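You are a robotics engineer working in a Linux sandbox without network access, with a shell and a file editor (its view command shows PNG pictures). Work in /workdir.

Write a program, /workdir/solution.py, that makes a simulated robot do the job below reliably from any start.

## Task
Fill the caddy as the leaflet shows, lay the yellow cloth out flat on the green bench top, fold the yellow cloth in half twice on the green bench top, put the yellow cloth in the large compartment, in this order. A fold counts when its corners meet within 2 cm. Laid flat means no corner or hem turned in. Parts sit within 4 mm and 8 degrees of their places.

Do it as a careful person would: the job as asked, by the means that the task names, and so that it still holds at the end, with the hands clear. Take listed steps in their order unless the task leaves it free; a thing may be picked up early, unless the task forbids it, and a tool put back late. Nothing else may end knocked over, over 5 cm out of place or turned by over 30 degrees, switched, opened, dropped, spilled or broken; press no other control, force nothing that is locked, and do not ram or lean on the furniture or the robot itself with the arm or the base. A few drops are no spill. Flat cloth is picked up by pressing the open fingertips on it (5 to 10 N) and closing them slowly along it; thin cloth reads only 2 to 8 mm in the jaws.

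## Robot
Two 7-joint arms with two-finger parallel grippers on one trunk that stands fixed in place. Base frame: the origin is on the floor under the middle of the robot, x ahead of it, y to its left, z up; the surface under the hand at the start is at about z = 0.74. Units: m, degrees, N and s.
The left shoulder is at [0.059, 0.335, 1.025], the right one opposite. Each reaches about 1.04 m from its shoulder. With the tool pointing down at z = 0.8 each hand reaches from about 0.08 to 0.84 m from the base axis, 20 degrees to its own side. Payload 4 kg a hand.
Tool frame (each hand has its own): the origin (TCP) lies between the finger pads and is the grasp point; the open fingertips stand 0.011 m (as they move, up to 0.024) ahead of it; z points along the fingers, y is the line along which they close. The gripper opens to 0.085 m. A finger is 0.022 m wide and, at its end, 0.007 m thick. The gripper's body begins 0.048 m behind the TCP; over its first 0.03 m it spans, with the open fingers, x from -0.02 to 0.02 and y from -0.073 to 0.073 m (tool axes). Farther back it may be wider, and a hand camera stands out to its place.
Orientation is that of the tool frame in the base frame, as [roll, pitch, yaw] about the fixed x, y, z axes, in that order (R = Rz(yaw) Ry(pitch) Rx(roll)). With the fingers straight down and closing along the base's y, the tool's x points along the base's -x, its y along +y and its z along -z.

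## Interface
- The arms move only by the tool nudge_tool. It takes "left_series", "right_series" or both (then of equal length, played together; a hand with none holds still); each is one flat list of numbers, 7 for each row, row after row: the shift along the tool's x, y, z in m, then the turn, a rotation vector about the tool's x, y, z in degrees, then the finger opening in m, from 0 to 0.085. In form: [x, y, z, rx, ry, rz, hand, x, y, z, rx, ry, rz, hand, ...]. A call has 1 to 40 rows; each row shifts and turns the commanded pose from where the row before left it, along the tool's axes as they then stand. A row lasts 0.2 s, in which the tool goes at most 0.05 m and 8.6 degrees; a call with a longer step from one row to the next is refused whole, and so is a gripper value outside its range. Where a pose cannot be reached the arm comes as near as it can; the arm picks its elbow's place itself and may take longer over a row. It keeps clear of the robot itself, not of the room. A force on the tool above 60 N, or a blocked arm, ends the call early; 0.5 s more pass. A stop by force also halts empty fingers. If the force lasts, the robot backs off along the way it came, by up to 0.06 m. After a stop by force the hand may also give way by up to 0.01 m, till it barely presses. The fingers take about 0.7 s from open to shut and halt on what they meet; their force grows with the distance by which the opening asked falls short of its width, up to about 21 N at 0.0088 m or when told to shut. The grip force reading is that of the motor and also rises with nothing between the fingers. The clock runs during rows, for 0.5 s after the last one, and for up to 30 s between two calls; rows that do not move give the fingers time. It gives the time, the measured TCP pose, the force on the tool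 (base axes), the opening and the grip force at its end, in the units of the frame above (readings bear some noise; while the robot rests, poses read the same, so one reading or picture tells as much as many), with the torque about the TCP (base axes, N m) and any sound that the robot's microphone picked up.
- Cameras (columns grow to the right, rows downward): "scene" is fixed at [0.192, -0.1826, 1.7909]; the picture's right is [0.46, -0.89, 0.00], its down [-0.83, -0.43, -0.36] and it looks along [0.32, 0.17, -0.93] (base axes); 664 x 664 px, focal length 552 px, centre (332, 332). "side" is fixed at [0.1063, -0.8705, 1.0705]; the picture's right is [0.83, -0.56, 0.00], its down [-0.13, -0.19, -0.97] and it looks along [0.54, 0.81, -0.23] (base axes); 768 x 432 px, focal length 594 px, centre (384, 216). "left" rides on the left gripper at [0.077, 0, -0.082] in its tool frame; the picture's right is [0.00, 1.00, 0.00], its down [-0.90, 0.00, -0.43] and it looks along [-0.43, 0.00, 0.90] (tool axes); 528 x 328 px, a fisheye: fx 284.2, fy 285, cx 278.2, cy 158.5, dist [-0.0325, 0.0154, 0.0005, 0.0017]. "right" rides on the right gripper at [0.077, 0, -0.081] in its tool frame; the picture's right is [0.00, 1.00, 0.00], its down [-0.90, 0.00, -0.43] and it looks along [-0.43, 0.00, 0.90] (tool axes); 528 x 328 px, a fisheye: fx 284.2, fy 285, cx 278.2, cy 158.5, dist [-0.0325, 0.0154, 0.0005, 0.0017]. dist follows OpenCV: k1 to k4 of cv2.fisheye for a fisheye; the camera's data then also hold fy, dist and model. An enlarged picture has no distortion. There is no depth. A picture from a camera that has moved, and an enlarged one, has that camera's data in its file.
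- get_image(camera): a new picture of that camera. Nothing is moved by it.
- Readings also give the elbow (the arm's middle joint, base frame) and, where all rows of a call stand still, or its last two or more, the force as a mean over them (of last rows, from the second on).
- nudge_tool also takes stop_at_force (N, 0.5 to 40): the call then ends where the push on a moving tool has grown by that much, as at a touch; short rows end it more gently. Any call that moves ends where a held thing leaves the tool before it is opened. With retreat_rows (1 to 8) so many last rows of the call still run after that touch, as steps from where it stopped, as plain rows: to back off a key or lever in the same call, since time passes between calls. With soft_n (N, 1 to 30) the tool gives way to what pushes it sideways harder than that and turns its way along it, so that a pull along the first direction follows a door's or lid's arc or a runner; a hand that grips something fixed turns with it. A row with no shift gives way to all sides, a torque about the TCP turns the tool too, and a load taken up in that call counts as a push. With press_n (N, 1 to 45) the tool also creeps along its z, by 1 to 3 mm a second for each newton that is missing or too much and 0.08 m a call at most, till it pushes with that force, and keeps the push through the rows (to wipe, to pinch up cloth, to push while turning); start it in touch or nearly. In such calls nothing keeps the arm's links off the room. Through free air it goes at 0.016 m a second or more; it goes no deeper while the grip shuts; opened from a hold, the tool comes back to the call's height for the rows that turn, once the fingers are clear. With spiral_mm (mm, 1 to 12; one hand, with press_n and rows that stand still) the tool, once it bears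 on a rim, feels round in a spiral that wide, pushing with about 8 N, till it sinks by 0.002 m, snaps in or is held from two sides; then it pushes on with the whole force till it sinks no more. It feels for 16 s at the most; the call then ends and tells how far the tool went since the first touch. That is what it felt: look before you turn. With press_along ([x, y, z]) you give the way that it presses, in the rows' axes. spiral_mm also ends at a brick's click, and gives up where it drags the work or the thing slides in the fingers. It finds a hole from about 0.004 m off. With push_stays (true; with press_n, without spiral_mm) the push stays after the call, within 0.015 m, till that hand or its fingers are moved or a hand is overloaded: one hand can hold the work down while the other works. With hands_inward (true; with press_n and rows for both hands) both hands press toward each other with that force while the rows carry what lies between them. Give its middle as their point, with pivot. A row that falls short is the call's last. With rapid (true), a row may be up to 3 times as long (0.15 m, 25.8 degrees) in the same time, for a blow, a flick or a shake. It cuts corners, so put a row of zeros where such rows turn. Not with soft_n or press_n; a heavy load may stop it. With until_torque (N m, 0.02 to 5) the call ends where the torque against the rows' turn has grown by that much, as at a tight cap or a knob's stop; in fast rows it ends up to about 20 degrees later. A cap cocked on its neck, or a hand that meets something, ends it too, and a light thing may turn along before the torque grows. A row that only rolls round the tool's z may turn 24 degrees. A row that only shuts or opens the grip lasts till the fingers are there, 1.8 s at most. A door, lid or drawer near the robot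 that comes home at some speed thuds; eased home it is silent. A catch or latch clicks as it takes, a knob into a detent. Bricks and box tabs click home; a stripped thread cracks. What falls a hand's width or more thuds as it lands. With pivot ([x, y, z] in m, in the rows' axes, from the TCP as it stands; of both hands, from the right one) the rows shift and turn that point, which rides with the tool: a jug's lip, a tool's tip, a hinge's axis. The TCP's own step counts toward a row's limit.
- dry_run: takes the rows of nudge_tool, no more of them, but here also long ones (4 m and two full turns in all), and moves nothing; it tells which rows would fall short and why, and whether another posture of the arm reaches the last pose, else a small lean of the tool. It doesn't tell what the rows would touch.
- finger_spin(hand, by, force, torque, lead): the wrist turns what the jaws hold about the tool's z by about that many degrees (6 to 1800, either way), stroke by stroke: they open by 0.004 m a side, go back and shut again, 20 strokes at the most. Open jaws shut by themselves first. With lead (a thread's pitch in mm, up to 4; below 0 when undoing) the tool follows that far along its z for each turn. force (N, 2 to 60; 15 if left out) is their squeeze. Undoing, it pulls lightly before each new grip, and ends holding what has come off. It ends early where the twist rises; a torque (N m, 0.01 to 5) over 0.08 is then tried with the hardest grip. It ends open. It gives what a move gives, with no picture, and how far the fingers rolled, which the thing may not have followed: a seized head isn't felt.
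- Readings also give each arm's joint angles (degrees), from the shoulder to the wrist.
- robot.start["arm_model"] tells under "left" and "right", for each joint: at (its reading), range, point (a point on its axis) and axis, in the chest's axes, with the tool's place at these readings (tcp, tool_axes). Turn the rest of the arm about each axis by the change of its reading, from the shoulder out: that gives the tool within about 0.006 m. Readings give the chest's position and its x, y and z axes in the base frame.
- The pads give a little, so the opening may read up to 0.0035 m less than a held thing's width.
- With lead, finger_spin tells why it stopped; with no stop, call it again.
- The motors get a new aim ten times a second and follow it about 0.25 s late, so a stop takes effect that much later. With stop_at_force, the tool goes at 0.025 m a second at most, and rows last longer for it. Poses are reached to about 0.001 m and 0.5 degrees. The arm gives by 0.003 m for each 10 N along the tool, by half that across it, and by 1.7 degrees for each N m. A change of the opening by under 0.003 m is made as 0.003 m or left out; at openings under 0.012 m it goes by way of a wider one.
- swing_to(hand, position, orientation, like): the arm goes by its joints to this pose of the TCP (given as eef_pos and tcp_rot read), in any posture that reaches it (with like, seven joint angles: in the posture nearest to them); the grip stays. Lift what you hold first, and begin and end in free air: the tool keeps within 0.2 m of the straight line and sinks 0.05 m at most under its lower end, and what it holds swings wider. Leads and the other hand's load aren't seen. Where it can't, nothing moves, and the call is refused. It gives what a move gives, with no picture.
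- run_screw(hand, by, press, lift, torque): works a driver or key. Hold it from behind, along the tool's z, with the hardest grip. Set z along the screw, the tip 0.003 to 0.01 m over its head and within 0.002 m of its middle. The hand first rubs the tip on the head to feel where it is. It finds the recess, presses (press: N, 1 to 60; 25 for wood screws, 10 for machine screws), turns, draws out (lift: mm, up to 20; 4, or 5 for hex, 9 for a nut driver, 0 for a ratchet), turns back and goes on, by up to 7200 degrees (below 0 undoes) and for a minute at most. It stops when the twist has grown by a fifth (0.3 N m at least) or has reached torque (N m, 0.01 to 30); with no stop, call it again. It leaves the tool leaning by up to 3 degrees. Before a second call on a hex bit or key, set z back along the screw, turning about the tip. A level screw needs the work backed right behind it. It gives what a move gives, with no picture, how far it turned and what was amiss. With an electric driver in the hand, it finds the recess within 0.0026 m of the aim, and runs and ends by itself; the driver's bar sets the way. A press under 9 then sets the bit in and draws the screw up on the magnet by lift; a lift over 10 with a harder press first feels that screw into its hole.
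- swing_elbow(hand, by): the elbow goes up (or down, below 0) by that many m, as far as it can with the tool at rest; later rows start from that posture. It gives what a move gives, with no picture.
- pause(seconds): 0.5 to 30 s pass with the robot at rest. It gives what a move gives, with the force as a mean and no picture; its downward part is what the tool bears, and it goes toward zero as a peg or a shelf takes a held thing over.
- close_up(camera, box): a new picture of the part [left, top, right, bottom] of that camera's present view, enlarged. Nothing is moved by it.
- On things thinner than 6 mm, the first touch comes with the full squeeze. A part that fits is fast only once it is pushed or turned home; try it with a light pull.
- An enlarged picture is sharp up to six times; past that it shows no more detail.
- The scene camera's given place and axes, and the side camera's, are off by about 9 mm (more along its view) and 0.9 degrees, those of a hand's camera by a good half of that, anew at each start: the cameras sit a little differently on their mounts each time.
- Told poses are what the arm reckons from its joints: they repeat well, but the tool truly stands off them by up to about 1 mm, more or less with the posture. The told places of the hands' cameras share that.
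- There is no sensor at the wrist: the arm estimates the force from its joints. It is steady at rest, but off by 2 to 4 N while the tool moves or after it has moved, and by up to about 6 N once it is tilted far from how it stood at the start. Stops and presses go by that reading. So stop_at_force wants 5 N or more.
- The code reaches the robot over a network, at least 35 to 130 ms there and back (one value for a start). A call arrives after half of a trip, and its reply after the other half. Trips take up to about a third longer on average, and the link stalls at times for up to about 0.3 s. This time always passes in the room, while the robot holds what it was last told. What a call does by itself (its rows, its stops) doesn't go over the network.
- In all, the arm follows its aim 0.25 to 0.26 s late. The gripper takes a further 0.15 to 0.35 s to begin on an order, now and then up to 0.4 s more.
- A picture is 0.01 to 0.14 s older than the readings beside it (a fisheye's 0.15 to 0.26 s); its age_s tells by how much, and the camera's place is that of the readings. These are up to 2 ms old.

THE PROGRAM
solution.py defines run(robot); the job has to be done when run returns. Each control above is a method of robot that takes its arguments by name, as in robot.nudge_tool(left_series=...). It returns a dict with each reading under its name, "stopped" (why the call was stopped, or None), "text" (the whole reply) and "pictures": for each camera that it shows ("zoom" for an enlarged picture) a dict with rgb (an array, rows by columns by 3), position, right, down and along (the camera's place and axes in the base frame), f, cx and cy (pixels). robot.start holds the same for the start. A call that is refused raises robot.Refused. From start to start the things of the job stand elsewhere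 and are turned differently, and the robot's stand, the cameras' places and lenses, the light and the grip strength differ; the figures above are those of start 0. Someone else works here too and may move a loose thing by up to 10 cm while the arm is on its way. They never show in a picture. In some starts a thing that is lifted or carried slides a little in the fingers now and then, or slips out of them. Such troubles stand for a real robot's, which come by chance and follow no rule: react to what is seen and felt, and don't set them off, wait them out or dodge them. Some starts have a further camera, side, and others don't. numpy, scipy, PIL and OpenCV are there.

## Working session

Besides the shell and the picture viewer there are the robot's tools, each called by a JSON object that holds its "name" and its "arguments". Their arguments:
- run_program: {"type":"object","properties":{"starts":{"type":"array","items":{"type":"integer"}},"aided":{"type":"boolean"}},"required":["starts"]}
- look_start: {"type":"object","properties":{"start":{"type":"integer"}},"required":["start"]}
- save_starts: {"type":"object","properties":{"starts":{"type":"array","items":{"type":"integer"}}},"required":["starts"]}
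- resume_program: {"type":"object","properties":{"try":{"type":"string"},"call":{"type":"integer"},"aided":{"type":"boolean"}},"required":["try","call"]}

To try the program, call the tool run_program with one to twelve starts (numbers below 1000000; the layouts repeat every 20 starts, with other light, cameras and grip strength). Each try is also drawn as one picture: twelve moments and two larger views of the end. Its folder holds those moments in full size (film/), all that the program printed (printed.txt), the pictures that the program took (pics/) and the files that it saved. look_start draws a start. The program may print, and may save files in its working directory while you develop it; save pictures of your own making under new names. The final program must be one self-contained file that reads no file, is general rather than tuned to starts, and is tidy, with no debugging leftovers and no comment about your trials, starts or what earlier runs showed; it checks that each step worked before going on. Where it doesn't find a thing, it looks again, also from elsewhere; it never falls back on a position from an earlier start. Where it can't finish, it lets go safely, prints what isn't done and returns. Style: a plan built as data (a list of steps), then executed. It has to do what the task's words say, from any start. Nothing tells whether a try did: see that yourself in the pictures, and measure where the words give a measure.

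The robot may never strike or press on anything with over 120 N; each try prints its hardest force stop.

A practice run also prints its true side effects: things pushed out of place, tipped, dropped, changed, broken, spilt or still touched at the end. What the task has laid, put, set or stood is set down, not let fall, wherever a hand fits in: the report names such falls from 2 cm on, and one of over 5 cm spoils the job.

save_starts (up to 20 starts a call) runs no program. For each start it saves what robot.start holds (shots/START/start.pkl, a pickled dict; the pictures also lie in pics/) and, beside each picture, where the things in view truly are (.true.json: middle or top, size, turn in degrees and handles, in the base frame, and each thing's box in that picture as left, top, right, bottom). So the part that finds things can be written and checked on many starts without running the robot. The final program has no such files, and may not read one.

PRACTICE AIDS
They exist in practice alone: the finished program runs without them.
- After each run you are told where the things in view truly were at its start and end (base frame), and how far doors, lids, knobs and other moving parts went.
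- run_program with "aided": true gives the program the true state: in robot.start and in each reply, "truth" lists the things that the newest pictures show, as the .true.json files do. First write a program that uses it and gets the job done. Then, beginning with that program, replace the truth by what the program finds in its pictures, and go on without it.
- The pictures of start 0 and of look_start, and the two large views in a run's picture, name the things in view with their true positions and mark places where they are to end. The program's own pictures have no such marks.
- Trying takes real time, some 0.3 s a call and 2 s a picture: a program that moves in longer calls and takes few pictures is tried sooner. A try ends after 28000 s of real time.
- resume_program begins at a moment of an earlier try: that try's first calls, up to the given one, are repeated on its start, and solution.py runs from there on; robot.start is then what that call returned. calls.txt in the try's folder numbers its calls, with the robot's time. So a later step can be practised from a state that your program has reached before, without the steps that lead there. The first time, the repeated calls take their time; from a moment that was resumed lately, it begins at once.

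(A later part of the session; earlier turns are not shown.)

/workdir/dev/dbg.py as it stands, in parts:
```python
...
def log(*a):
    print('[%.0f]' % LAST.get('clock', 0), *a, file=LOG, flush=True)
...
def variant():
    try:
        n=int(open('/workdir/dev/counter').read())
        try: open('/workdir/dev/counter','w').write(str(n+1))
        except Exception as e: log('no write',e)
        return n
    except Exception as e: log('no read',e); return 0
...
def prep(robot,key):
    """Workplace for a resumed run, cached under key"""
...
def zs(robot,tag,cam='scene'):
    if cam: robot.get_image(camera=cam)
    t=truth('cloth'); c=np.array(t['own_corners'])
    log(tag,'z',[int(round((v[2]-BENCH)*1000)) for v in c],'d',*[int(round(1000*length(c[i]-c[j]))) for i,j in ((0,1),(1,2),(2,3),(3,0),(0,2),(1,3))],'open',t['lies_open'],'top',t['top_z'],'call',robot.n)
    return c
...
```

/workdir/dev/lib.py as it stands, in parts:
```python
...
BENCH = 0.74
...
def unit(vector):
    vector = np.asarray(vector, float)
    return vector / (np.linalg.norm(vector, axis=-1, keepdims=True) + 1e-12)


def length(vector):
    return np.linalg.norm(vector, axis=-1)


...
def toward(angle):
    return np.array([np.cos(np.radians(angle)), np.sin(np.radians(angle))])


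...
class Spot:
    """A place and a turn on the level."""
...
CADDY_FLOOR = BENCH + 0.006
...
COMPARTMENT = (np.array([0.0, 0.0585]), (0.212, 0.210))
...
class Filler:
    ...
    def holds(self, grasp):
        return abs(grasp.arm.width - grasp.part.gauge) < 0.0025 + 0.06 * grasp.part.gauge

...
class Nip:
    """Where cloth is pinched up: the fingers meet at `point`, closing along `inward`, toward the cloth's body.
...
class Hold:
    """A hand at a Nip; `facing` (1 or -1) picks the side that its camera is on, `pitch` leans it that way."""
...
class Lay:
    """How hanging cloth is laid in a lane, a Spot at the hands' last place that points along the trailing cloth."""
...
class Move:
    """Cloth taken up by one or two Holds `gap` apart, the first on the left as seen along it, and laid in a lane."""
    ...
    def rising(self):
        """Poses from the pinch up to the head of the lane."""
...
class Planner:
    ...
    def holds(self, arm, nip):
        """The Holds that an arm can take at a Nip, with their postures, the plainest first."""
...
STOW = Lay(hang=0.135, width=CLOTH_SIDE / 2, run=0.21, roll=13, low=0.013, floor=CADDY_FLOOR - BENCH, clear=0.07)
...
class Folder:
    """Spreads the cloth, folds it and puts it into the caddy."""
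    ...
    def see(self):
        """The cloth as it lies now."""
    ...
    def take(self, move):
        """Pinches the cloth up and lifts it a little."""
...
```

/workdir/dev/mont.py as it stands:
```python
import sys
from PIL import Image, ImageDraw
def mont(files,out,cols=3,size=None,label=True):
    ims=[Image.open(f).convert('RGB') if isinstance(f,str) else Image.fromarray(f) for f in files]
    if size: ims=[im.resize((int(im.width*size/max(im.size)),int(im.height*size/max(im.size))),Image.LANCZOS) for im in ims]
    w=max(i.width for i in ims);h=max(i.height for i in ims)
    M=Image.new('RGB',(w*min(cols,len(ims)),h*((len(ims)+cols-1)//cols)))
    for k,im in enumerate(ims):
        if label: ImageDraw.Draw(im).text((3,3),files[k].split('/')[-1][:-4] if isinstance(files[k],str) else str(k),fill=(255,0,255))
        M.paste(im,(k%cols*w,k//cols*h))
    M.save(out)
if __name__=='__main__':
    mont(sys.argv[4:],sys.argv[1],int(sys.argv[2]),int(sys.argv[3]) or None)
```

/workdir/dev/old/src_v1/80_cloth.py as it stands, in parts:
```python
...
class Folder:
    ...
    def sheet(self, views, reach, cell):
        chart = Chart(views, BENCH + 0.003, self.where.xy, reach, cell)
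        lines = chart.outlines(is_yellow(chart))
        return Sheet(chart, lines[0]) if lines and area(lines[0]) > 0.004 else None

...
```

```bash
cd /workdir; cat dev/src/60_filling.py; cat dev/build.sh; cat dev/dbg.py
```

```text
# ---------------------------------------------------------------- filling the caddy

@dataclass(frozen=True)
class Grasp:
    """How a hand holds a part: pitched about the closing line, and `shift` off its middle toward the camera."""
    arm: Arm
    part: Part
    pitch: float
    shift: float

    def pose(self, spot, foot, roll=0.0):
        """The tool's pose for the part at a Spot that is turned like the hand's heading; `roll` tips it on its side."""
        tips = [-self.shift, 0.0, self.part.tips + 0.008 * abs(toward(self.pitch)[1])]
        upright = with_tips_at(tips, 0.0, lean_toward((1.0, 0.0), self.pitch), self.part.gauge)
        turn = spin(spot.yaw) @ turn_matrix(np.radians([roll, 0.0, 0.0]))
        foot += abs(toward(roll)[1]) * self.part.size[1] / 2
        return Pose.from_axes(at_height(spot.xy, foot) + turn @ upright.pos, turn @ upright.axes)

    def strain(self, spot, roll):
        """The wrist's angle when it stands the part at a Spot, or None if it cannot."""
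        postures = [self.arm.posture(self.pose(spot, BENCH + height, roll)) for height in (0.0, 0.07)]
        return None if any(joints is None for joints in postures) else float(np.degrees(postures[0][6]))

    def least_roll(self, spot, roll):
        """How much of a roll has to stay for the arm to reach a Spot."""
        return next((roll * share for share in (0.0, 0.3, 0.6) if self.strain(spot, roll * share) is not None), roll)

    def solid(self, points):
        """Points of the held part in the tool's frame."""
        pose = self.pose(Spot(np.zeros(2)), 0.0)
        return (points - pose.pos) @ pose.axes


@dataclass(frozen=True)
class Transfer:
    grasp: Grasp
    source: Spot
    goal: Spot
    roll: float
    seats: bool
    cost: float


class Filler:
    """Takes parts from the bench to their places in the caddy."""

    PITCHES = (0, 7, -7, 14, -14, 22, -22)
    RELAY_COST = 10
    GOES = 10

    def __init__(self, place):
        self.place, self.rig, self.bench = place, place.rig, place.bench
        self.seated = []

    def fit(self, part):
        for _ in range(self.GOES):
            try:
                if self.attempt(part):
                    self.seated.append(part)
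                    return
            except Mishap as mishap:
                print(f"{part.name}: {mishap}")
        raise Trouble(f"the {part.name} does not get into its place")

    def attempt(self, part):
        """Moves a part to its seat or to where the other hand can take it; tells whether it is seated."""
        self.find(part)
        transfer = self.plan(part)
        arm = transfer.grasp.arm
        self.examine(arm, part, transfer.source.yaw)
        transfer = self.plan(part)
        if transfer.grasp.arm is not arm:
            return False
        grasp = self.pick(transfer.grasp, transfer.source)
        if not transfer.seats:
            self.set_down(grasp, transfer.goal)
            return False
        seat = self.sight_seat(grasp, transfer)
        if seat is None:
            self.set_down(grasp, transfer.source)
            self.place.survey(self.loose())
            raise Mishap("the caddy is not where it was")
        if not self.insert(grasp, seat, transfer.roll):
            self.rig.go(arm, arm.aim.shifted(0.03 * UP), speed=0.06)
            self.set_down(grasp, transfer.source)
            raise Mishap("it did not go home")
        return True

    def loose(self):
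        return [part for part in PARTS if part not in self.seated]

    # ---- finding

    def find(self, part):
        for shift in ((0.0, 0.0), (-0.06, 0.03)):
            if part not in self.bench.spots:
                self.place.survey(self.loose(), shift)
        if part not in self.bench.spots:
            raise Trouble(f"the {part.name} is not in sight")

    def examine(self, arm, part, heading):
        """Measures from close by where a part stands."""
        for _ in range(3):
            guess = self.bench.spots.pop(part)
            view = self.place.look_at(arm, at_height(guess.xy, BENCH + 0.02), 0.17 + 0.4 * part.size[0], heading)
            spot = self.bench.search([view], part, guess.xy, 0.2, 0.0015)
            if spot is None:
                raise Mishap("it is not where it was")
            fitted, share = fit_part(view, part, spot)
            self.bench.spots[part] = fitted if share > 0.4 else spot
            log('examine',part.name,round(share,2),off(part,fitted),off(part,spot))
            if share > 0.4 and length(spot.xy - guess.xy) < 0.04:
                return
        raise Trouble(f"the {part.name} does not stand as it should")

    # ---- planning

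    def finger_room(self, grasp, spot):
        side = grasp.part.size[1] / 2 + 0.015
        fingers = block((-grasp.shift - 0.011, -grasp.shift + 0.011), (-side - 0.012, -side, side, side + 0.012), [0])
        return float(self.bench.room(spot.place(fingers), but=grasp.part).min())

    def ways(self, grasp, spot, step, rolls=(0,)):
        """The turns of a Spot, `step` apart, at which a grasp works, each with its roll and its wrist angle."""
        turned = [replace(spot, yaw=spot.yaw + turn) for turn in range(0, 360, step)]
        return [(way, roll, strain) for way in turned for roll in rolls
                if (strain := grasp.strain(way, roll)) is not None]

    def transfer(self, arm, part, source, goal, seats):
        """The easiest way for an arm to take a part from one Spot to another, or None."""
        step = 30 if part.round else 180
        shifts = (0.035, 0.06) if part is DIVIDER else (0.0,) if part.round else (0.0, 0.03)
        rolls = (0,) if not seats else (12, -12) if part is DIVIDER else (6, -6, 9, -9)
        best = None
        for pitch, shift in itertools.product(self.PITCHES, shifts):
            grasp, base = Grasp(arm, part, pitch, shift), abs(pitch) + 150 * (shift - shifts[0])
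            goals = self.ways(grasp, goal, 180 if seats else step, rolls) if not best or base < best.cost else []
            goals = [(end, roll, last, abs(grasp.least_roll(end, roll))) for end, roll, last in goals]
            for start, _, first in self.ways(grasp, source, step) if goals else []:
                cramped = 1200 * np.clip(0.012 - self.finger_room(grasp, start), 0.0, 0.03)
                for end, roll, last, slant in goals:
                    cost = base + cramped + abs(roll) / 10 + slant * (30 if part is DIVIDER else 2.5)
                    cost += (abs(first - last) + abs(first) / 2) / 100
                    if not best or cost < best.cost:
                        best = Transfer(grasp, start, end, roll, seats, cost)
        return best

    def free_spots(self, part):
        """Spots on the open bench with room for a part and for fingers, those between the arms first."""
        near = np.array([0.48, 0.0])
        grid = block(np.arange(-0.3, 0.31, 0.03), np.arange(-0.39, 0.4, 0.03), [0.0])[:, :2] + near
        outline = block(np.linspace(-0.5, 0.5, 7) * part.size[0], np.array([-0.5, 0.5]) * part.size[1], [0.0])
        spots = []
        for yaw in (0,) if part.round else (0, 45, 90, 135):
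            points = grid[:, None] + Spot(np.zeros(2), yaw).place(outline[:, :2])
            room = np.minimum(self.bench.room(points, but=part), self.bench.inset(points)).min(1)
            spots += [(length(xy - near) - 4 * min(gap, 0.06), Spot(xy, yaw)) for xy, gap in zip(grid, room) if gap > 0.03]
        return [spot for _, spot in sorted(spots, key=lambda pair: pair[0])]

    def plan(self, part):
        """A Transfer to the part's seat, or else to a Spot from which one is possible."""
        source, seat = self.bench.spots[part], part.seat_in(self.bench.caddy)
        arms = sorted(self.place.arms, key=lambda arm: length(arm.shoulder[:2] - seat.xy))
        options = [way for arm in arms if (way := self.transfer(arm, part, source, seat, True))]
        if all(way.cost > self.RELAY_COST for way in options):
            relays = (self.relay(arms, part, source, spot, seat) for spot in self.free_spots(part)[:40])
            options += itertools.islice(filter(None, relays), 3)
        if not options:
            raise Trouble(f"no hand can bring the {part.name} to its place")
        return min(options, key=lambda way: way.cost)

    def relay(self, arms, part, source, spot, seat):
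        """The first of two Transfers that seat a part by way of a Spot, with the cost of both, or None."""
        second = self.transfer(arms[0], part, spot, seat, True)
        firsts = [way for arm in arms if second and (way := self.transfer(arm, part, source, spot, False))]
        first = min(firsts, key=lambda way: way.cost, default=None)
        return first and replace(first, cost=first.cost + second.cost + self.RELAY_COST)

    # ---- handling

    def holds(self, grasp):
        return abs(grasp.arm.width - grasp.part.gauge) < 0.0025 + 0.06 * grasp.part.gauge

    def let_go(self, arm):
        self.rig.grip({arm: arm.width + 0.007}, 2)
        self.rig.go(arm, arm.aim.shifted(np.clip(BENCH + 0.08 - arm.aim.pos[2], 0.005, 0.045) * UP), speed=0.12)

    def pick(self, grasp, spot):
        """Grips a part where it stands; returns the grasp as it turned out."""
        arm, part, pose = grasp.arm, grasp.part, grasp.pose(spot, BENCH)
        spare = np.clip(2 * self.finger_room(grasp, spot) + 0.02, 0.012, 0.03)
        above = pose.shifted((part.size[2] - part.tips + 0.015) * UP)
        self.place.reach(arm, above, opening=part.size[1] + spare, still=3)
        found, share = fit_part(self.place.eyes[arm].look(), part, spot, (20, 10, 4))
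        log('pre',part.name,round(share,2),(spot.local(found.xy)*1000).round(1),off(part,found))
        if share < 0.35 or length(found.xy - spot.xy) > 0.006:
            raise Mishap("it is not where it was")
        blocked = self.rig.feel(arm, pose, pose.pos[2])
        if not blocked or arm.pose.pos[2] < pose.pos[2] + 0.003:
            self.rig.trim(arm, pose)
            if self.clasp(grasp):
                hand = Spot(spot.xy + (arm.pose.pos - pose.pos)[:2], spot.yaw)
                found, share = fit_part(self.place.eyes[arm].look(), part, hand, (14, 8, 4))
                log('picked',part.name,arm.side,grasp.pitch,arm.width,round(share,2),(hand.local(found.xy)*1000).round(1),off(part,found))
                del self.bench.spots[part]
                return replace(grasp, shift=grasp.shift + (hand.local(found.xy)[0] if share > 0.4 else 0.0))
        self.let_go(arm)
        raise Mishap("the fingers did not get hold of it")

    def clasp(self, grasp):
        self.rig.grip({grasp.arm: grasp.part.size[1]}, 2)
        self.rig.grip({grasp.arm: 0.0})
        return self.holds(grasp)

    def check_hold(self, grasp):
        if not self.holds(grasp):
            log('LOST',grasp.arm.width); show(grasp.arm); self.rig.robot.get_image(camera='scene'); log(tr(grasp.part))
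            self.let_go(grasp.arm)
            raise Mishap("it slipped out of the fingers")

    def carry(self, grasp, spot, roll=0.0):
        """Carries the held part to just over a Spot."""
        arm = grasp.arm
        line = np.linspace(arm.aim.pos[:2], spot.xy, 20)
        height = 0.085 if self.bench.cloth.gap(line).min() < grasp.part.size[0] / 2 + 0.04 else 0.056
        goal = grasp.pose(spot, BENCH + 0.056, roll)
        level = grasp.pose(spot, BENCH + 0.056, grasp.least_roll(spot, roll))
        if not self.rig.travel(arm, level, level.pos[2] + height - 0.056, speed=0.12) or self.holds(grasp):
            self.rig.go(arm, goal, speed=0.12, still=2)
        self.check_hold(grasp)

    def set_down(self, grasp, spot):
        arm, pose = grasp.arm, grasp.pose(spot, BENCH)
        self.carry(grasp, spot)
        self.rig.feel(arm, pose.shifted(-0.002 * UP), pose.pos[2])
        self.rig.bear_down(arm, [arm.aim] * 5, 6)
        log('set',grasp.part.name,round((arm.pose.pos[2]-pose.pos[2])*1000,1))
        self.let_go(arm)
        self.bench.spots[grasp.part] = spot

    def sight_seat(self, grasp, transfer):
        """Carries the part over its seat and looks at the caddy; returns the seat as it lies now, or None."""
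        arm, views = grasp.arm, []
        self.carry(grasp, transfer.goal, transfer.roll)
        over = arm.aim
        for pose in (over.shifted(at_height(shift * toward(over.heading), 0.0)) for shift in (0.0, 0.04, -0.04)):
            if views and not arm.can_run([pose]):
                continue
            if views:
                self.rig.go(arm, pose, speed=0.1, still=2)
            views.append(self.place.eyes[arm].look(None, [grasp.solid(grasp.part.shape[0])]))
            caddy = fit_caddy(views, self.bench.caddy, (16, 8, 6, 3, 2))
            log('hover',caddy and offc(caddy), 'in hand',inhand(grasp),transfer.roll,grasp.least_roll(transfer.goal,transfer.roll))
            if caddy is not None:
                self.bench.caddy, seat = caddy, grasp.part.seat_in(caddy)
                return replace(seat, yaw=transfer.goal.yaw + wrap(seat.yaw - transfer.goal.yaw, 180))
        return None

    def insert(self, grasp, seat, roll):
        """Dips the part's low edge into the seat, slides it against the seat's side and rights it there.

        Returns whether it is home; if not, it is in the hand.
        """
        arm, part = grasp.arm, grasp.part
        side, last = np.sign(roll), grasp.least_roll(seat, roll)
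        home = grasp.pose(seat, CADDY_FLOOR, last)

        def pose(x, y, tilt, foot):
            return grasp.pose(replace(seat, xy=seat.place([x, side * y])), foot, tilt)

        sweep = 0.0 if part.round else 0.0025
        entry = pose(sweep, 0.0025, roll, CADDY_FLOOR)
        self.rig.go(arm, entry.at(arm.aim.pos[2]), speed=0.05)
        self.rig.feel(arm, entry.shifted((part.rim - 0.004) * UP), entry.pos[2] + part.rim)
        foot = CADDY_FLOOR + arm.pose.pos[2] - entry.pos[2]
        rows = (0, 2, 7, 9, 15, 21, 24, 30)
        course = np.array([(sweep, 0.0025, roll), (sweep, 0.0025, roll), (-sweep, 0.0025, roll), (0, 0.0025, roll),
                           (0, -0.0028, roll), (0, -0.002, last), (0, 0, last), (0, 0, last)])
        steps = np.array([np.interp(range(rows[-1]), rows, values) for values in course.T]).T
        self.rig.bear_down(arm, [pose(*step, foot) for step in steps], 6)
        if arm.pose.pos[2] > home.pos[2] + 0.0015:
            self.rig.bear_down(arm, [arm.aim] * 8, 9)
        log('foot',round((foot-CADDY_FLOOR)*1000,1),'left',round((arm.pose.pos[2]-home.pos[2])*1000,1),arm.force,inhand(grasp))
        self.check_hold(grasp)
        if arm.pose.pos[2] > home.pos[2] + 0.009:
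            return False
        rise = self.feel_top(grasp, home)
        self.rig.robot.get_image(camera=arm.side)
        t=tr(part); c=truth('wooden caddy'); log('SEATED',part.name,'rise',round(rise*1000,1),t and ((Spot(np.array(c['centre'][:2]),c['yaw']).local(t['centre'])-part.seat[:2])*1000).round(1),t and round((t['centre'][2]-part.size[2]/2-CADDY_FLOOR)*1000),t and t.get('tilt'),'caddy',offc(self.bench.caddy))
        if abs(rise) < 0.0025:
            return True
        self.rig.grip({arm: part.size[1] + 0.012})
        self.rig.feel(arm, home.shifted(rise * UP), home.pos[2] + rise)
        self.clasp(grasp)
        self.check_hold(grasp)
        return False

    def feel_top(self, grasp, home):
        """Lets go and taps the part's top with the shut fingers; returns how far above its place that is."""
        arm, part = grasp.arm, grasp.part
        tap = home.shifted((part.size[2] - part.tips + fingertip(0.0) - fingertip(part.gauge)) * UP)
        self.rig.grip({arm: arm.width + 0.007}, 2)
        self.rig.go(arm, tap.shifted(0.018 * UP), speed=0.08)
        self.rig.grip({arm: 0.0})
        self.rig.feel(arm, tap.shifted(-0.005 * UP), tap.pos[2])
        rise = arm.pose.pos[2] - tap.pos[2]
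        self.rig.go(arm, tap.shifted(0.02 * UP), speed=0.08)
        return rise
#!/bin/bash
# usage: build.sh [experiment.py]  -> /workdir/solution.py
cd /workdir/dev
first=1; : > lib.py
for f in src/*.py; do [ $first = 1 ] || printf '\n\n' >> lib.py; first=0; cat $f >> lib.py; done
if [ -n "$1" ]; then cat lib.py dbg.py $@ > ../solution.py; else cp lib.py ../solution.py; fi
python3 -c "import ast;ast.parse(open('/workdir/solution.py').read())"


# ---- development helpers
import pickle, time
np.set_printoptions(precision=4, suppress=True, linewidth=220)
SHOTS = []
LOG = open('log.txt', 'w')
def log(*a):
    print('[%.0f]' % LAST.get('clock', 0), *a, file=LOG, flush=True)
LAST = {}
class Spy:
    def __init__(s, robot):
        s.robot = robot; s.start = robot.start; s.Refused = robot.Refused; s.n = 0; s.verbose = False
        LAST.update(robot.start)
    def __getattr__(s, name):
        def f(**kw):
            r = getattr(s.robot, name)(**kw); s.n += 1
            LAST.update(r)
            if name in ('get_image', 'close_up'):
                SHOTS.append(dict(n=s.n, cam=kw['camera'], pic=list(r['pictures'].values())[0], truth=r.get('truth'),
                                  read={k: v for k, v in LAST.items() if k not in ('pictures', 'text', 'truth', 'arm_model')}))
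            if r.get('stopped') or any('sound' in k or 'heard' in k for k in r):
                if s.verbose or 'changed by as much' not in str(r.get('stopped')):
                    log('  !', s.n, name, str(r.get('stopped'))[:150], {k: v for k, v in r.items() if 'sound' in k or 'heard' in k})
            return r
        return f
def truth(name):
    for t in LAST.get('truth') or []:
        if name in t['name']: return t
def show(arm, tag=''):
    log(tag, arm.side, 'pos', arm.pose.pos, 'h %.1f' % arm.pose.heading, 'err', ((arm.pose.pos - arm.aim.pos) * 1000).round(1), 'F', arm.force, 'w', arm.width, 'q', np.degrees(arm.joints).round())
def save_shots():
    pickle.dump(SHOTS, open('shots.pkl', 'wb'))
NAMES={'divider':'divider','cream brush':'cream shoe brush','black brush':'black shoe brush','dauber':'round dauber','red tin':'red wax tin'}
def tr(p): return truth(NAMES[p.name])
def off(p,s):
    t=tr(p)
    return t and ((s.local(t['centre'])*1000).round(1).tolist(),0 if p.round else round(float(wrap(s.yaw-t['yaw'],180)),1))
def offc(s):
    t=truth('wooden caddy')
    return t and ((s.local(t['centre'])*1000).round(1).tolist(),round(float(wrap(s.yaw-t['yaw'])),2))
def inhand(g):
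    t=tr(g.part)
    return t and (((np.array(t['centre'])-g.arm.pose.pos)@g.arm.pose.axes-g.solid(np.array([0,0,g.part.size[2]/2])))*1000).round(1).tolist()+[t.get('tilt')]
def cloth(robot,tag,cam='scene'):
    if cam: robot.get_image(camera=cam)
    t=truth('cloth')
    if t is None: log(tag,'not seen'); return None
    c=np.array(t['own_corners']); d=[int(round(1000*length(c[i]-c[j]))) for i,j in ((0,1),(1,2),(2,3),(3,0),(0,2),(1,3))]
    log(tag,t['own_corners'],'open',t['lies_open'],'top',t['top_z'],'d',d)
    return c
def overhead(rig,arm,c,d=0.36,box=MIDDLE_BOX):
    for h in (20,60,100,0,140):
      for pitch in (0,10,20):
        p=viewing_pose(at_height(c,0.74),d,arm.sign*h,pitch)
        if arm.posture(p) is not None:
            rig.travel(arm,p,0.86,still=3,opening=0.085); rig.robot.close_up(camera=arm.side,box=list(box)); return
def variant():
    try:
        n=int(open('/workdir/dev/counter').read())
        try: open('/workdir/dev/counter','w').write(str(n+1))
        except Exception as e: log('no write',e)
        return n
    except Exception as e: log('no read',e); return 0
MOVES=[]; SHEETS=[]
def note(f,s):
    t=truth('cloth'); c=np.array(t['own_corners']) if t else np.zeros((4,3))
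    log('SEE',len(SHEETS),'cover %.2f size %s lacks %s'%(s.cover,(s.size*1000).round(),[int(1000*l.depth) for l in s.lacks((CLOTH_SIDE,CLOTH_SIDE))[:4]]),'UNSEEN'*(len(s.unseen)>0),'| open',t and t['lies_open'],'top',t and t['top_z'],'d',*[int(round(1000*length(c[i]-c[j]))) for i,j in ((0,1),(1,2),(2,3),(3,0),(0,2),(1,3))])
    SHEETS.append(dict(n=len(SHOTS),call=f.rig.robot.n,line=s.line,corner=s.chart.corner,cell=s.chart.cell,tint=np.float16(s.chart.tint),seen=s.chart.seen,truth=t,corners=[(k.tip,k.inward,k.trust) for k in s.corners]))
def save_shots():
    pickle.dump(SHOTS, open('shots.pkl', 'wb')); pickle.dump((SHEETS,MOVES),open('sheets.pkl','wb'))
def prep(robot,key):
    """Workplace for a resumed run, cached under key"""
    import os
    f='/workdir/dev/cache/place_%s.pkl'%key; place=Workplace(robot)
    if os.path.exists(f):
        eyes,state=pickle.load(open(f,'rb'))
        for arm,eye in place.eyes.items(): eye.mount,eye.green=eyes[arm.side]
        def patch(d):
            p=Patch.__new__(Patch); p.chart=Chart.__new__(Chart); p.chart.__dict__.update(d[0]); p.gaps=d[1]; return p
        b=place.bench=Bench.__new__(Bench); b.size,b.reach=state['size'],state['reach']; b.top=Spot(*state['top']); b.caddy=Spot(*state['caddy'])
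        b.leaflet,b.cloth=patch(state['leaflet']),patch(state['cloth']); b.spots={}
        for arm in place.arms: arm.room=b.hand_room
    else:
        place.get_ready(); b=place.bench; b.spots={}
        pickle.dump(({a.side:(e.mount,e.green) for a,e in place.eyes.items()},dict(size=b.size,reach=b.reach,top=(b.top.xy,b.top.yaw),caddy=(b.caddy.xy,b.caddy.yaw),leaflet=(b.leaflet.chart.__dict__,b.leaflet.gaps),cloth=(b.cloth.chart.__dict__,b.cloth.gaps))),open(f,'wb'))
    return place
def zs(robot,tag,cam='scene'):
    if cam: robot.get_image(camera=cam)
    t=truth('cloth'); c=np.array(t['own_corners'])
    log(tag,'z',[int(round((v[2]-BENCH)*1000)) for v in c],'d',*[int(round(1000*length(c[i]-c[j]))) for i,j in ((0,1),(1,2),(2,3),(3,0),(0,2),(1,3))],'open',t['lies_open'],'top',t['top_z'],'call',robot.n)
    return c
def exp(f):
    def run(robot):
        robot=Spy(robot)
        try: f(robot)
        except Exception:
            import traceback; log(traceback.format_exc())
        finally: save_shots()
    return run
def watch(place,arm,target,heading,dist=0.3,pitches=(62,55,48,40)):
    for pitch in pitches:
        for turn in (0,10,-10,20,-20,35,-35,50,-50):
            p=viewing_pose(np.array(target),dist,heading+turn,pitch)
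            if arm.posture(p) is not None and p.pos[2]>BENCH+0.04 and any(map(arm.can_run,arm.routes(p,CRUISE))):
                place.reach(arm,p,opening=0.085,still=2); log('watch',pitch,turn); return
    log('no watch')
def peek(place,arm,p,r=0.1):
    v=View({**CAMERA_AXES,'position':CAMERA_PLACE,'rgb':np.zeros((328,528,3)),'f':284,'cx':278,'cy':158,'model':'fisheye','dist':[-0.0325,0.0154,0.0005,0.0017]})
    q=(np.array(p)-arm.pose.pos)@arm.pose.axes; u=v.project(q); k=r*284/length(q-CAMERA_PLACE)
    place.rig.robot.close_up(camera=arm.side,box=[float(x) for x in np.clip((u[0]-k,u[1]-k*0.7,u[0]+k,u[1]+k*0.7),0,(528,328,528,328))])
```

```bash
cd /workdir; cat dev/e23.py; cat dev/e25.py; cat dev/lastn.sh; cat dev/sub.py
```

```text
@dataclass(frozen=True)
class Comb(Lay):
    edge: float = 0.3
    @property
    def course(self):
        e=self.edge
        return [(e+0.04,0,self.hang+0.014,65,90),(e+0.04,0,0.07,65,90),(e-0.03,0,0.055,55,85),(e-0.14,0,0.03,10,45),(0,0,self.low,0,self.roll)]
@exp
def run(robot):
    place=prep(robot,'46'); rig=place.rig; F=Folder(place); k=variant(); b=place.bench
    off,dx=[(0.005,0),(-0.005,0.0),(0.0,-0.01),(0.002,0.01)][k]; log('variant',k,off)
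    lay=Comb(hang=0.138,width=0.147,run=0.125,roll=38,low=0.016,edge=0.549-0.12)
    nip=Nip(np.array([0.4536+dx,0.0199+off]),toward(90),span=0.042,still=0.0,press=11)
    move=Move((Hold(rig.left,nip,1,0),),0.0,lay,Spot(np.array([0.46,0.12]),90.))
    F.take(move); F.run(*move.rising()[1:],speed=0.15,still=2); zs(robot,'hang')
    F.lay(move); zs(robot,'laid'); F.layers=4; sheet=F.see(); zs(robot,'seen',None)
    inward=toward(90); spine=sheet.spot.xy+inward*np.quantile((sheet.line-sheet.spot.xy)@inward,0.08); log('spine',spine,'release',move.lane.xy)
    T=at_height(move.lane.xy+0.0*inward,BENCH+0.01)
    try: F.stow()
    except (Mishap,Spoilt) as e: log(e)
    zs(robot,'stowed')
@dataclass(frozen=True)
class Comb(Lay):
    edge: float = 0.3
    bend: float = 0.0
    @property
    def course(self):
        e=self.edge
        return [(e+0.04,0,self.hang+0.014,65,90),(e+0.04,0,0.07,65,90),(e-0.03,0,0.055,55,85),(e-0.14,0,0.03,10,35),(0.02,0,0.016,0,10),(0,0,0.006,0,-self.bend),(0,0,0.011,0,0)]
@exp
def run(robot):
    place=prep(robot,'46'); rig=place.rig; F=Folder(place); k=variant(); b=place.bench
    bend,depth,span=[(0,0.026,0.04),(25,0.026,0.04),(40,0.026,0.04)][k]; log('variant',k,bend)
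    lay=Comb(hang=0.138,width=0.147,run=0.125,roll=0,low=0.016,edge=0.549-0.12,bend=bend)
    nip=Nip(np.array([0.4536,0.0199+0.002]),toward(90),span=0.042,still=0.0,press=11)
    move=Move((Hold(rig.left,nip,1,0),),0.0,lay,Spot(np.array([0.46,0.12]),90.))
    F.take(move); F.run(*move.rising()[1:],speed=0.15,still=2)
    F.lay(move); zs(robot,'laid'); F.layers=4; sheet=F.see()
    inward=toward(90); along=(sheet.line-sheet.spot.xy)@inward; spine=sheet.spot.xy+inward*np.quantile(along,0.08); end=sheet.spot.xy+inward*np.quantile(along,0.92); log('spine',spine,'end',end,'release',move.lane.xy)
    T=at_height(move.lane.xy,BENCH+0.01); caddy=b.caddy
    nip=Nip(end-(0.1505-depth)*inward,inward,span=span,wad=(0.0012,0.012)); log(nip.point)
    middle=caddy.place(COMPARTMENT[0]); lanes=[(0,Spot(middle-0.062*toward(caddy.yaw+90),caddy.yaw+90))]
    move=F.planner.move((nip,),0.0,STOW,lanes=lanes); h=move.holds[0]; log(h.arm.side,h.facing,h.pitch)
    watch(place,rig.left,T,0,0.26); peek(place,rig.left,T,0.06)
    place.reach(h.arm,h.on_bench(0.06,span),opening=span)
    F.stroke(move.holds,np.linspace(span,0.0,8)); w=[h.arm.width]; peek(place,rig.left,T,0.06)
    rig.play({h.arm:[(h.arm.aim.shifted(0.001*min(r,6)*UP),0.0) for r in range(1,9)]}); w.append(h.arm.width)
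    F.run(move.rising()[0],speed=0.1,still=2); log(w,h.arm.width); peek(place,rig.left,T+0.02*UP,0.08)
    place.park(rig.left)
    F.run(*move.rising()[1:],speed=0.15,still=2); F.lay(move); F.see(); zs(robot,'stowed',None)
#!/bin/bash
# lastn.sh N pattern cols size: logs of the newest N runs and a montage of their own pictures matching pattern
cd /workdir/dev; python3 - "$@" <<'PY'
import sys,glob,pickle,os,re
from mont import mont
n=int(sys.argv[1]); pat=sys.argv[2] if len(sys.argv)>2 else ''; ims=[]
if os.path.exists('/workdir/my/a.png'): os.remove('/workdir/my/a.png')
for d in sorted(glob.glob('/workdir/runs/*'))[-n:]:
    print('==',d[14:]); print(''.join(l[:230].rstrip()+'\n' for l in open(d+'/log.txt') if not re.search(os.environ.get('SKIP','^$'),l)),end='')
    if pat and os.path.exists(d+'/shots.pkl'): ims+=[s['pic']['rgb'] for s in pickle.load(open(d+'/shots.pkl','rb')) if re.search(pat,s['cam'])]
if ims: mont(ims[-int(os.environ.get('NMAX',24)):],'/workdir/my/a.png',int(sys.argv[3]),int(sys.argv[4]))
PY
def sub(p,*pairs):
    s=open(p).read()
    for a,b in pairs:
        assert a in s,(p,a)
        s=s.replace(a,b)
    open(p,'w').write(s)
def between(p,a,b,new):
    s=open(p).read(); i=s.index(a); j=s.index(b,i+1) if b else len(s)
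    open(p,'w').write(s[:i]+new+s[j:])
```

```bash
cd /workdir/dev; cat > e26.py <<'EOF'
@dataclass(frozen=True)
class Comb(Lay):
    edge: float = 0.3
    @property
    def course(self):
        e=self.edge
        return [(e+0.04,0,self.hang+0.014,65,90),(e+0.04,0,0.07,65,90),(e-0.03,0,0.055,55,85),(e-0.14,0,0.03,10,45),(0,0,self.low,0,self.roll)]
@exp
def run(robot):
    place=prep(robot,'46'); rig=place.rig; F=Folder(place); k=variant(); b=place.bench
    off,depth,span,still=[(0.002,0.034,0.044,1),(-0.003,0.045,0.06,1),(0.0,0.036,0.042,0)][k]; log('variant',k,off,depth,span,still)
    lay=Comb(hang=0.138,width=0.147,run=0.125,roll=38,low=0.016,edge=0.549-0.12)
    nip=Nip(np.array([0.4536,0.0199+off]),toward(90),span=0.042,still=0.0,press=11)
    move=Move((Hold(rig.left,nip,1,0),),0.0,lay,Spot(np.array([0.46,0.12]),90.))
    F.take(move); F.run(*move.rising()[1:],speed=0.15,still=2)
    F.lay(move); F.layers=4; sheet=F.see(); c=zs(robot,'seen',None); caddy=b.caddy
    tips=sheet.spot.place(sheet.size*np.array([(-.5,-.5),(.5,-.5),(.5,.5),(-.5,.5)]))
    tip=tips[np.argmax(length(tips-c[:,:2].mean(0)))]; inward=unit(sheet.spot.xy-tip)
    apex=sheet.line[np.argmin(sheet.line@inward)]; log('tip',tip,'apex',apex,(apex-tip)@inward)
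    tip=tip+inward*((apex-tip)@inward)
    nip=Nip(tip+depth*inward,inward,span=span,still=still,wad=(0.0009,0.015),press=9)
    S=Lay(hang=0.18,width=0.2,run=0.26,roll=13,low=0.013,floor=CADDY_FLOOR-BENCH,clear=0.07)
    middle=caddy.place(COMPARTMENT[0]); lanes=[(cost,Spot(middle-0.085*toward(caddy.yaw+t),caddy.yaw+t)) for cost,t in ((0,45),(0,135),(.5,-45),(.5,-135))]
    move=F.planner.move((nip,),0.0,S,lanes=lanes); h=move.holds[0]; log(h.arm.side,h.facing,h.pitch,move.lane,caddy)
    F.take(move); zs(robot,'lifted'); F.run(*move.rising()[1:],speed=0.15,still=2); zs(robot,'hang'); robot.get_image(camera='side')
    F.lay(move); F.where=Spot(middle,caddy.yaw); F.see(); zs(robot,'stowed',None)
EOF
echo 0 > counter; ./build.sh e26.py; ls ../runs | tail -3
```

```text
105_start46
106_start46
107_start46
```

{"name": "resume_program", "arguments": {"try": "066_start46", "call": 228, "aided": true}}

```text
start 46: the program ran to its end; ended at 567 s after 29 calls; force stops 0; side effects: none; picture: runs/108_start46/film.png
truly, at the start (base frame, m): wooden caddy middle [0.641, -0.393, 0.755], turned -4.0 degrees; divider middle [0.452, 0.17, 0.758], turned -109.0 degrees; cream shoe brush middle [0.583, 0.347, 0.759], turned -99.0 degrees; black shoe brush middle [0.701, -0.064, 0.759], turned -90.0 degrees; round dauber middle [0.623, 0.014, 0.758], turned 81.0 degrees; red wax tin middle [0.419, 0.379, 0.752], turned 139.0 degrees; yellow cloth middle [0.674, 0.166, 0.763], its own corners [[0.662, 0.178, 0.741], [0.679, 0.072, 0.742], [0.612, 0.201, 0.741], [0.651, 0.269, 0.742]], 19% lying open; green bench top top [0.68, -0.1, 0.74], turned -90.0 degrees; large compartment top [0.646, -0.334, 0.746], turned -4.0 degrees
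truly, at the end (base frame, m): wooden caddy middle [0.642, -0.396, 0.755], turned -4.0 degrees; divider middle [0.639, -0.448, 0.764], turned 176.0 degrees; cream shoe brush middle [0.607, -0.482, 0.765], turned 176.0 degrees; black shoe brush middle [0.603, -0.535, 0.765], turned 176.0 degrees; round dauber middle [0.703, -0.489, 0.764], turned 50.0 degrees; red wax tin middle [0.7, -0.542, 0.758], turned 33.0 degrees; yellow cloth middle [0.628, -0.321, 0.751], its own corners [[0.684, -0.242, 0.756], [0.695, -0.254, 0.754], [0.688, -0.241, 0.749], [0.675, -0.257, 0.747]], 27% lying open; green bench top top [0.68, -0.1, 0.74], turned -90.0 degrees; large compartment top [0.646, -0.337, 0.746], turned -4.0 degrees; shoe care set leaflet middle [0.885, -0.139, 0.873], turned -89.0 degrees
```

```bash
cd /workdir/dev; ./lastn.sh 1 . 4 400
```

```text
== 108_start46
[488] variant 0 0.002 0.034 0.044 1
[503]   lifted [0.0039] [0.0039] [0.0039]
[517]   laid [0.0039] [-1.  1. -0.]
[527] SEE 0 cover 0.27 size [156. 154.] lacks [202, 150, 146, 143]  | open 0.26 top 0.754 d 7 6 2 11 9 9
[527] seen z [7, 9, 3, 1] d 7 6 2 11 9 9 open 0.26 top 0.754 call 12
[527] tip [0.5366 0.1032] apex [0.5302 0.105 ] 0.005823645949287889
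[527] right 1 0 Spot(xy=array([ 0.5806, -0.3928]), yaw=np.float64(400.99809092809534)) Spot(xy=array([ 0.6407, -0.3954]), yaw=np.float64(355.99809092809534))
[539]   astray 0
[548]   lifted [0.0051] [0.0051] [0.0051]
[548] lifted z [7, 8, 3, 1] d 7 5 3 11 8 8 open 0.24 top 0.797 call 20
[553] hang z [68, 61, 59, 62] d 20 10 11 19 14 15 open 0.11 top 0.997 call 22
[559]   laid [0.0047] [-0.  2.  3.]
[567] SEE 1 cover 0.29 size [174. 166.] lacks [199, 143, 145, 145]  | open 0.27 top 0.769 d 16 16 21 20 8 21
[567] stowed z [16, 14, 9, 7] d 16 16 21 20 8 21 open 0.27 top 0.769 call 29
```

View /workdir/my/a.png

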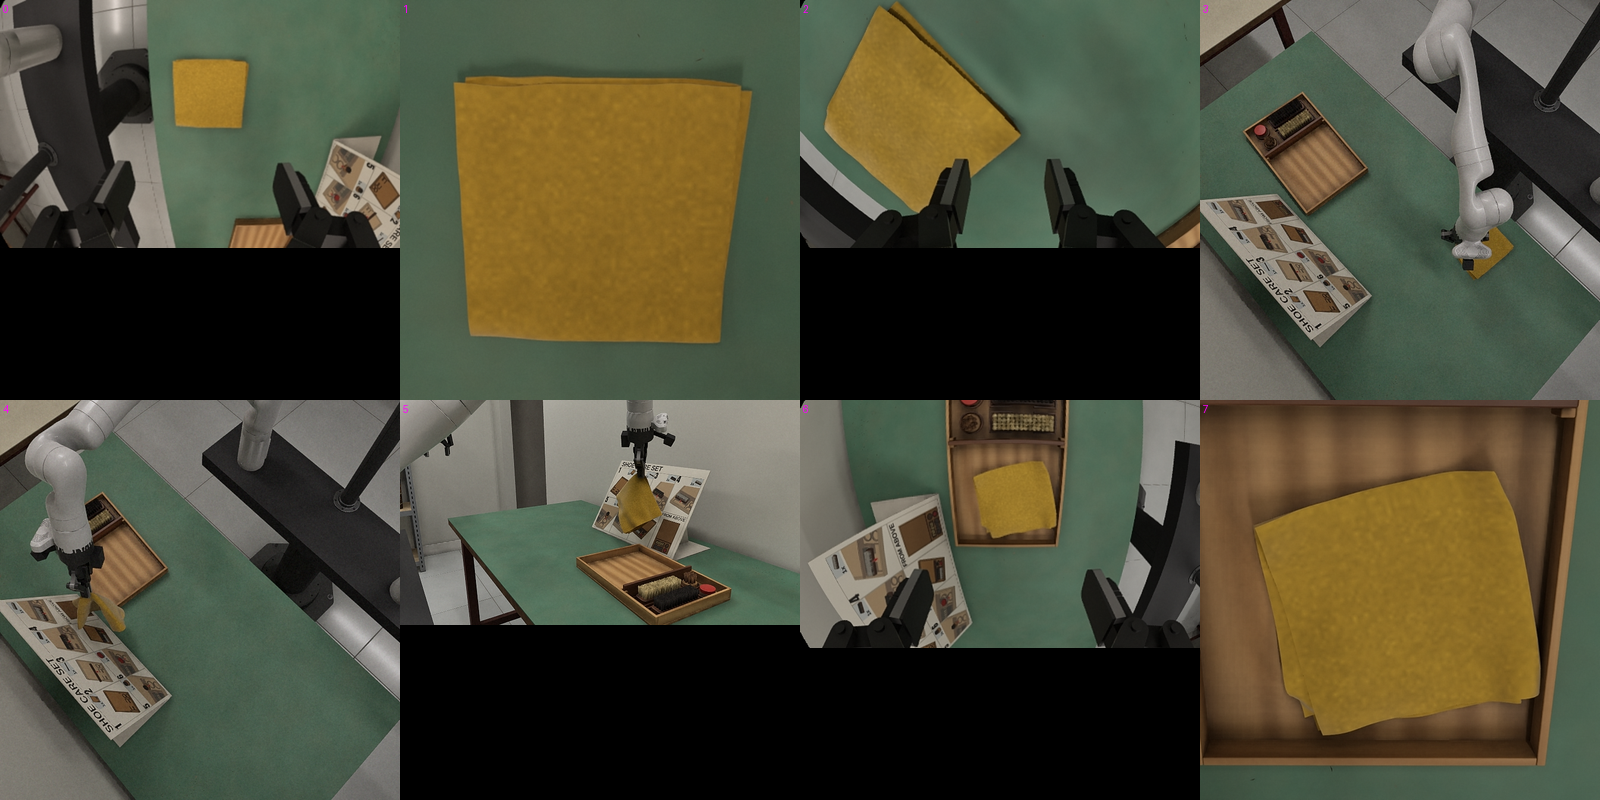

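```bash
cd /workdir/dev; cat > e26.py <<'EOF'
@dataclass(frozen=True)
class Comb(Lay):
    edge: float = 0.3
    @property
    def course(self):
        e=self.edge
        return [(e+0.04,0,self.hang+0.014,65,90),(e+0.04,0,0.07,65,90),(e-0.03,0,0.055,55,85),(e-0.14,0,0.03,10,45),(0,0,self.low,0,self.roll)]
@exp
def run(robot):
    place=prep(robot,'46'); rig=place.rig; F=Folder(place); k=variant(); b=place.bench
    kind,off,depth,span,still=[('four',0.002,0.04,0.05,1),('spine',0.002,0.028,0.042,0),('spine',0.002,0.03,0.044,1),('spine',0.002,0.048,0.06,1)][k]; log('variant',kind,off,depth,span,still)
    lay=Comb(hang=0.138,width=0.147,run=0.125,roll=38,low=0.016,edge=0.549-0.12)
    nip=Nip(np.array([0.4536,0.0199+off]),toward(90),span=0.042,still=0.0,press=11)
    move=Move((Hold(rig.left,nip,1,0),),0.0,lay,Spot(np.array([0.46,0.12]),90.))
    F.take(move); F.run(*move.rising()[1:],speed=0.15,still=2)
    F.lay(move); F.layers=4; sheet=F.see(); c=zs(robot,'seen',None); caddy=b.caddy; middle=caddy.place(COMPARTMENT[0])
    if kind=='four':
        tips=sheet.spot.place(sheet.size*np.array([(-.5,-.5),(.5,-.5),(.5,.5),(-.5,.5)]))
        tip=tips[np.argmin(length(tips-c[:,:2].mean(0)))]; inward=unit(sheet.spot.xy-tip)
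        apex=sheet.line[np.argmin(sheet.line@inward)]; log('tip',tip,'apex',apex,(apex-tip)@inward)
        tip=tip+inward*((apex-tip)@inward)
        S=Lay(hang=0.18,width=0.2,run=0.26,roll=13,low=0.013,floor=CADDY_FLOOR-BENCH,clear=0.07)
        lanes=[(cost,Spot(middle-0.085*toward(caddy.yaw+t),caddy.yaw+t)) for cost,t in ((0,135),(.5,-135))]
    else:
        inward=toward(90); tip=sheet.spot.xy+inward*np.quantile((sheet.line-sheet.spot.xy)@inward,0.08)
        S=STOW; lanes=[(0,Spot(middle-0.062*toward(caddy.yaw+90),caddy.yaw+90))]
    nip=Nip(tip+depth*inward,inward,span=span,still=still,wad=(0.0009,0.015),press=10)
    move=F.planner.move((nip,),0.0,S,lanes=lanes); h=move.holds[0]; log(h.arm.side,h.facing,h.pitch,move.lane.yaw)
    F.layers=0; F.take(move); zs(robot,'lifted','side'); F.run(*move.rising()[1:],speed=0.15,still=2); zs(robot,'hang','side')
    F.lay(move); F.where=Spot(middle,caddy.yaw); F.see(); zs(robot,'stowed',None)
EOF
echo 0 > counter; ./build.sh e26.py
```

```text
(no output)
```

{"name": "resume_program", "arguments": {"try": "066_start46", "call": 228, "aided": true}}

```text
start 46: the program ran to its end; ended at 574 s after 27 calls; force stops 0; side effects: none; picture: runs/109_start46/film.png
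truly, at the start (base frame, m): wooden caddy middle [0.641, -0.393, 0.755], turned -4.0 degrees; divider middle [0.452, 0.17, 0.758], turned -109.0 degrees; cream shoe brush middle [0.583, 0.347, 0.759], turned -99.0 degrees; black shoe brush middle [0.701, -0.064, 0.759], turned -90.0 degrees; round dauber middle [0.623, 0.014, 0.758], turned 81.0 degrees; red wax tin middle [0.419, 0.379, 0.752], turned 139.0 degrees; yellow cloth middle [0.674, 0.166, 0.763], its own corners [[0.662, 0.178, 0.741], [0.679, 0.072, 0.742], [0.612, 0.201, 0.741], [0.651, 0.269, 0.742]], 19% lying open; green bench top top [0.68, -0.1, 0.74], turned -90.0 degrees; large compartment top [0.646, -0.334, 0.746], turned -4.0 degrees
truly, at the end (base frame, m): wooden caddy middle [0.642, -0.396, 0.755], turned -4.0 degrees; divider middle [0.639, -0.448, 0.764], turned 176.0 degrees; cream shoe brush middle [0.607, -0.482, 0.765], turned 176.0 degrees; black shoe brush middle [0.603, -0.535, 0.765], turned 176.0 degrees; round dauber middle [0.703, -0.489, 0.764], turned 50.0 degrees; red wax tin middle [0.7, -0.542, 0.758], turned 33.0 degrees; yellow cloth middle [0.602, -0.344, 0.753], its own corners [[0.724, -0.253, 0.76], [0.728, -0.268, 0.751], [0.464, -0.304, 0.741], [0.459, -0.311, 0.743]], 46% lying open; green bench top top [0.68, -0.1, 0.74], turned -90.0 degrees; large compartment top [0.646, -0.337, 0.746], turned -4.0 degrees; shoe care set leaflet middle [0.885, -0.139, 0.873], turned -89.0 degrees
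```

{"name": "resume_program", "arguments": {"try": "066_start46", "call": 228, "aided": true}}

```text
start 46: the program ran to its end; ended at 568 s after 27 calls; force stops 0; side effects: none; picture: runs/110_start46/film.png
truly, at the start (base frame, m): wooden caddy middle [0.641, -0.393, 0.755], turned -4.0 degrees; divider middle [0.452, 0.17, 0.758], turned -109.0 degrees; cream shoe brush middle [0.583, 0.347, 0.759], turned -99.0 degrees; black shoe brush middle [0.701, -0.064, 0.759], turned -90.0 degrees; round dauber middle [0.623, 0.014, 0.758], turned 81.0 degrees; red wax tin middle [0.419, 0.379, 0.752], turned 139.0 degrees; yellow cloth middle [0.674, 0.166, 0.763], its own corners [[0.662, 0.178, 0.741], [0.679, 0.072, 0.742], [0.612, 0.201, 0.741], [0.651, 0.269, 0.742]], 19% lying open; green bench top top [0.68, -0.1, 0.74], turned -90.0 degrees; large compartment top [0.646, -0.334, 0.746], turned -4.0 degrees
truly, at the end (base frame, m): wooden caddy middle [0.642, -0.396, 0.755], turned -4.0 degrees; divider middle [0.639, -0.448, 0.764], turned 176.0 degrees; cream shoe brush middle [0.607, -0.482, 0.765], turned 176.0 degrees; black shoe brush middle [0.603, -0.535, 0.765], turned 176.0 degrees; round dauber middle [0.703, -0.489, 0.764], turned 50.0 degrees; red wax tin middle [0.7, -0.542, 0.758], turned 33.0 degrees; yellow cloth middle [0.642, -0.349, 0.754], its own corners [[0.573, -0.292, 0.748], [0.6, -0.273, 0.756], [0.584, -0.267, 0.753], [0.602, -0.249, 0.747]], 27% lying open; green bench top top [0.68, -0.1, 0.74], turned -90.0 degrees; large compartment top [0.646, -0.337, 0.746], turned -4.0 degrees; shoe care set leaflet middle [0.885, -0.139, 0.873], turned -89.0 degrees
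```

{"name": "resume_program", "arguments": {"try": "066_start46", "call": 228, "aided": true}}

```text
start 46: the program ran to its end; ended at 571 s after 27 calls; force stops 0; side effects: none; picture: runs/111_start46/film.png
truly, at the start (base frame, m): wooden caddy middle [0.641, -0.393, 0.755], turned -4.0 degrees; divider middle [0.452, 0.17, 0.758], turned -109.0 degrees; cream shoe brush middle [0.583, 0.347, 0.759], turned -99.0 degrees; black shoe brush middle [0.701, -0.064, 0.759], turned -90.0 degrees; round dauber middle [0.623, 0.014, 0.758], turned 81.0 degrees; red wax tin middle [0.419, 0.379, 0.752], turned 139.0 degrees; yellow cloth middle [0.674, 0.166, 0.763], its own corners [[0.662, 0.178, 0.741], [0.679, 0.072, 0.742], [0.612, 0.201, 0.741], [0.651, 0.269, 0.742]], 19% lying open; green bench top top [0.68, -0.1, 0.74], turned -90.0 degrees; large compartment top [0.646, -0.334, 0.746], turned -4.0 degrees
truly, at the end (base frame, m): wooden caddy middle [0.642, -0.396, 0.755], turned -4.0 degrees; divider middle [0.639, -0.448, 0.764], turned 176.0 degrees; cream shoe brush middle [0.607, -0.482, 0.765], turned 176.0 degrees; black shoe brush middle [0.603, -0.535, 0.765], turned 176.0 degrees; round dauber middle [0.703, -0.489, 0.764], turned 50.0 degrees; red wax tin middle [0.7, -0.542, 0.758], turned 33.0 degrees; yellow cloth middle [0.644, -0.336, 0.751], its own corners [[0.567, -0.279, 0.747], [0.588, -0.257, 0.755], [0.588, -0.257, 0.748], [0.608, -0.261, 0.747]], 27% lying open; green bench top top [0.68, -0.1, 0.74], turned -90.0 degrees; large compartment top [0.646, -0.337, 0.746], turned -4.0 degrees; shoe care set leaflet middle [0.885, -0.139, 0.873], turned -89.0 degrees
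```

{"name": "resume_program", "arguments": {"try": "066_start46", "call": 228, "aided": true}}

```text
start 46: the program ran to its end; ended at 572 s after 27 calls; force stops 0; side effects: none; picture: runs/112_start46/film.png
truly, at the start (base frame, m): wooden caddy middle [0.641, -0.393, 0.755], turned -4.0 degrees; divider middle [0.452, 0.17, 0.758], turned -109.0 degrees; cream shoe brush middle [0.583, 0.347, 0.759], turned -99.0 degrees; black shoe brush middle [0.701, -0.064, 0.759], turned -90.0 degrees; round dauber middle [0.623, 0.014, 0.758], turned 81.0 degrees; red wax tin middle [0.419, 0.379, 0.752], turned 139.0 degrees; yellow cloth middle [0.674, 0.166, 0.763], its own corners [[0.662, 0.178, 0.741], [0.679, 0.072, 0.742], [0.612, 0.201, 0.741], [0.651, 0.269, 0.742]], 19% lying open; green bench top top [0.68, -0.1, 0.74], turned -90.0 degrees; large compartment top [0.646, -0.334, 0.746], turned -4.0 degrees
truly, at the end (base frame, m): wooden caddy middle [0.642, -0.396, 0.755], turned -4.0 degrees; divider middle [0.639, -0.448, 0.764], turned 176.0 degrees; cream shoe brush middle [0.607, -0.482, 0.765], turned 176.0 degrees; black shoe brush middle [0.603, -0.535, 0.765], turned 176.0 degrees; round dauber middle [0.703, -0.489, 0.764], turned 50.0 degrees; red wax tin middle [0.7, -0.542, 0.758], turned 33.0 degrees; yellow cloth middle [0.641, -0.349, 0.753], its own corners [[0.579, -0.29, 0.759], [0.594, -0.28, 0.762], [0.575, -0.267, 0.75], [0.629, -0.285, 0.747]], 27% lying open; green bench top top [0.68, -0.1, 0.74], turned -90.0 degrees; large compartment top [0.646, -0.337, 0.746], turned -4.0 degrees; shoe care set leaflet middle [0.885, -0.139, 0.873], turned -89.0 degrees
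```

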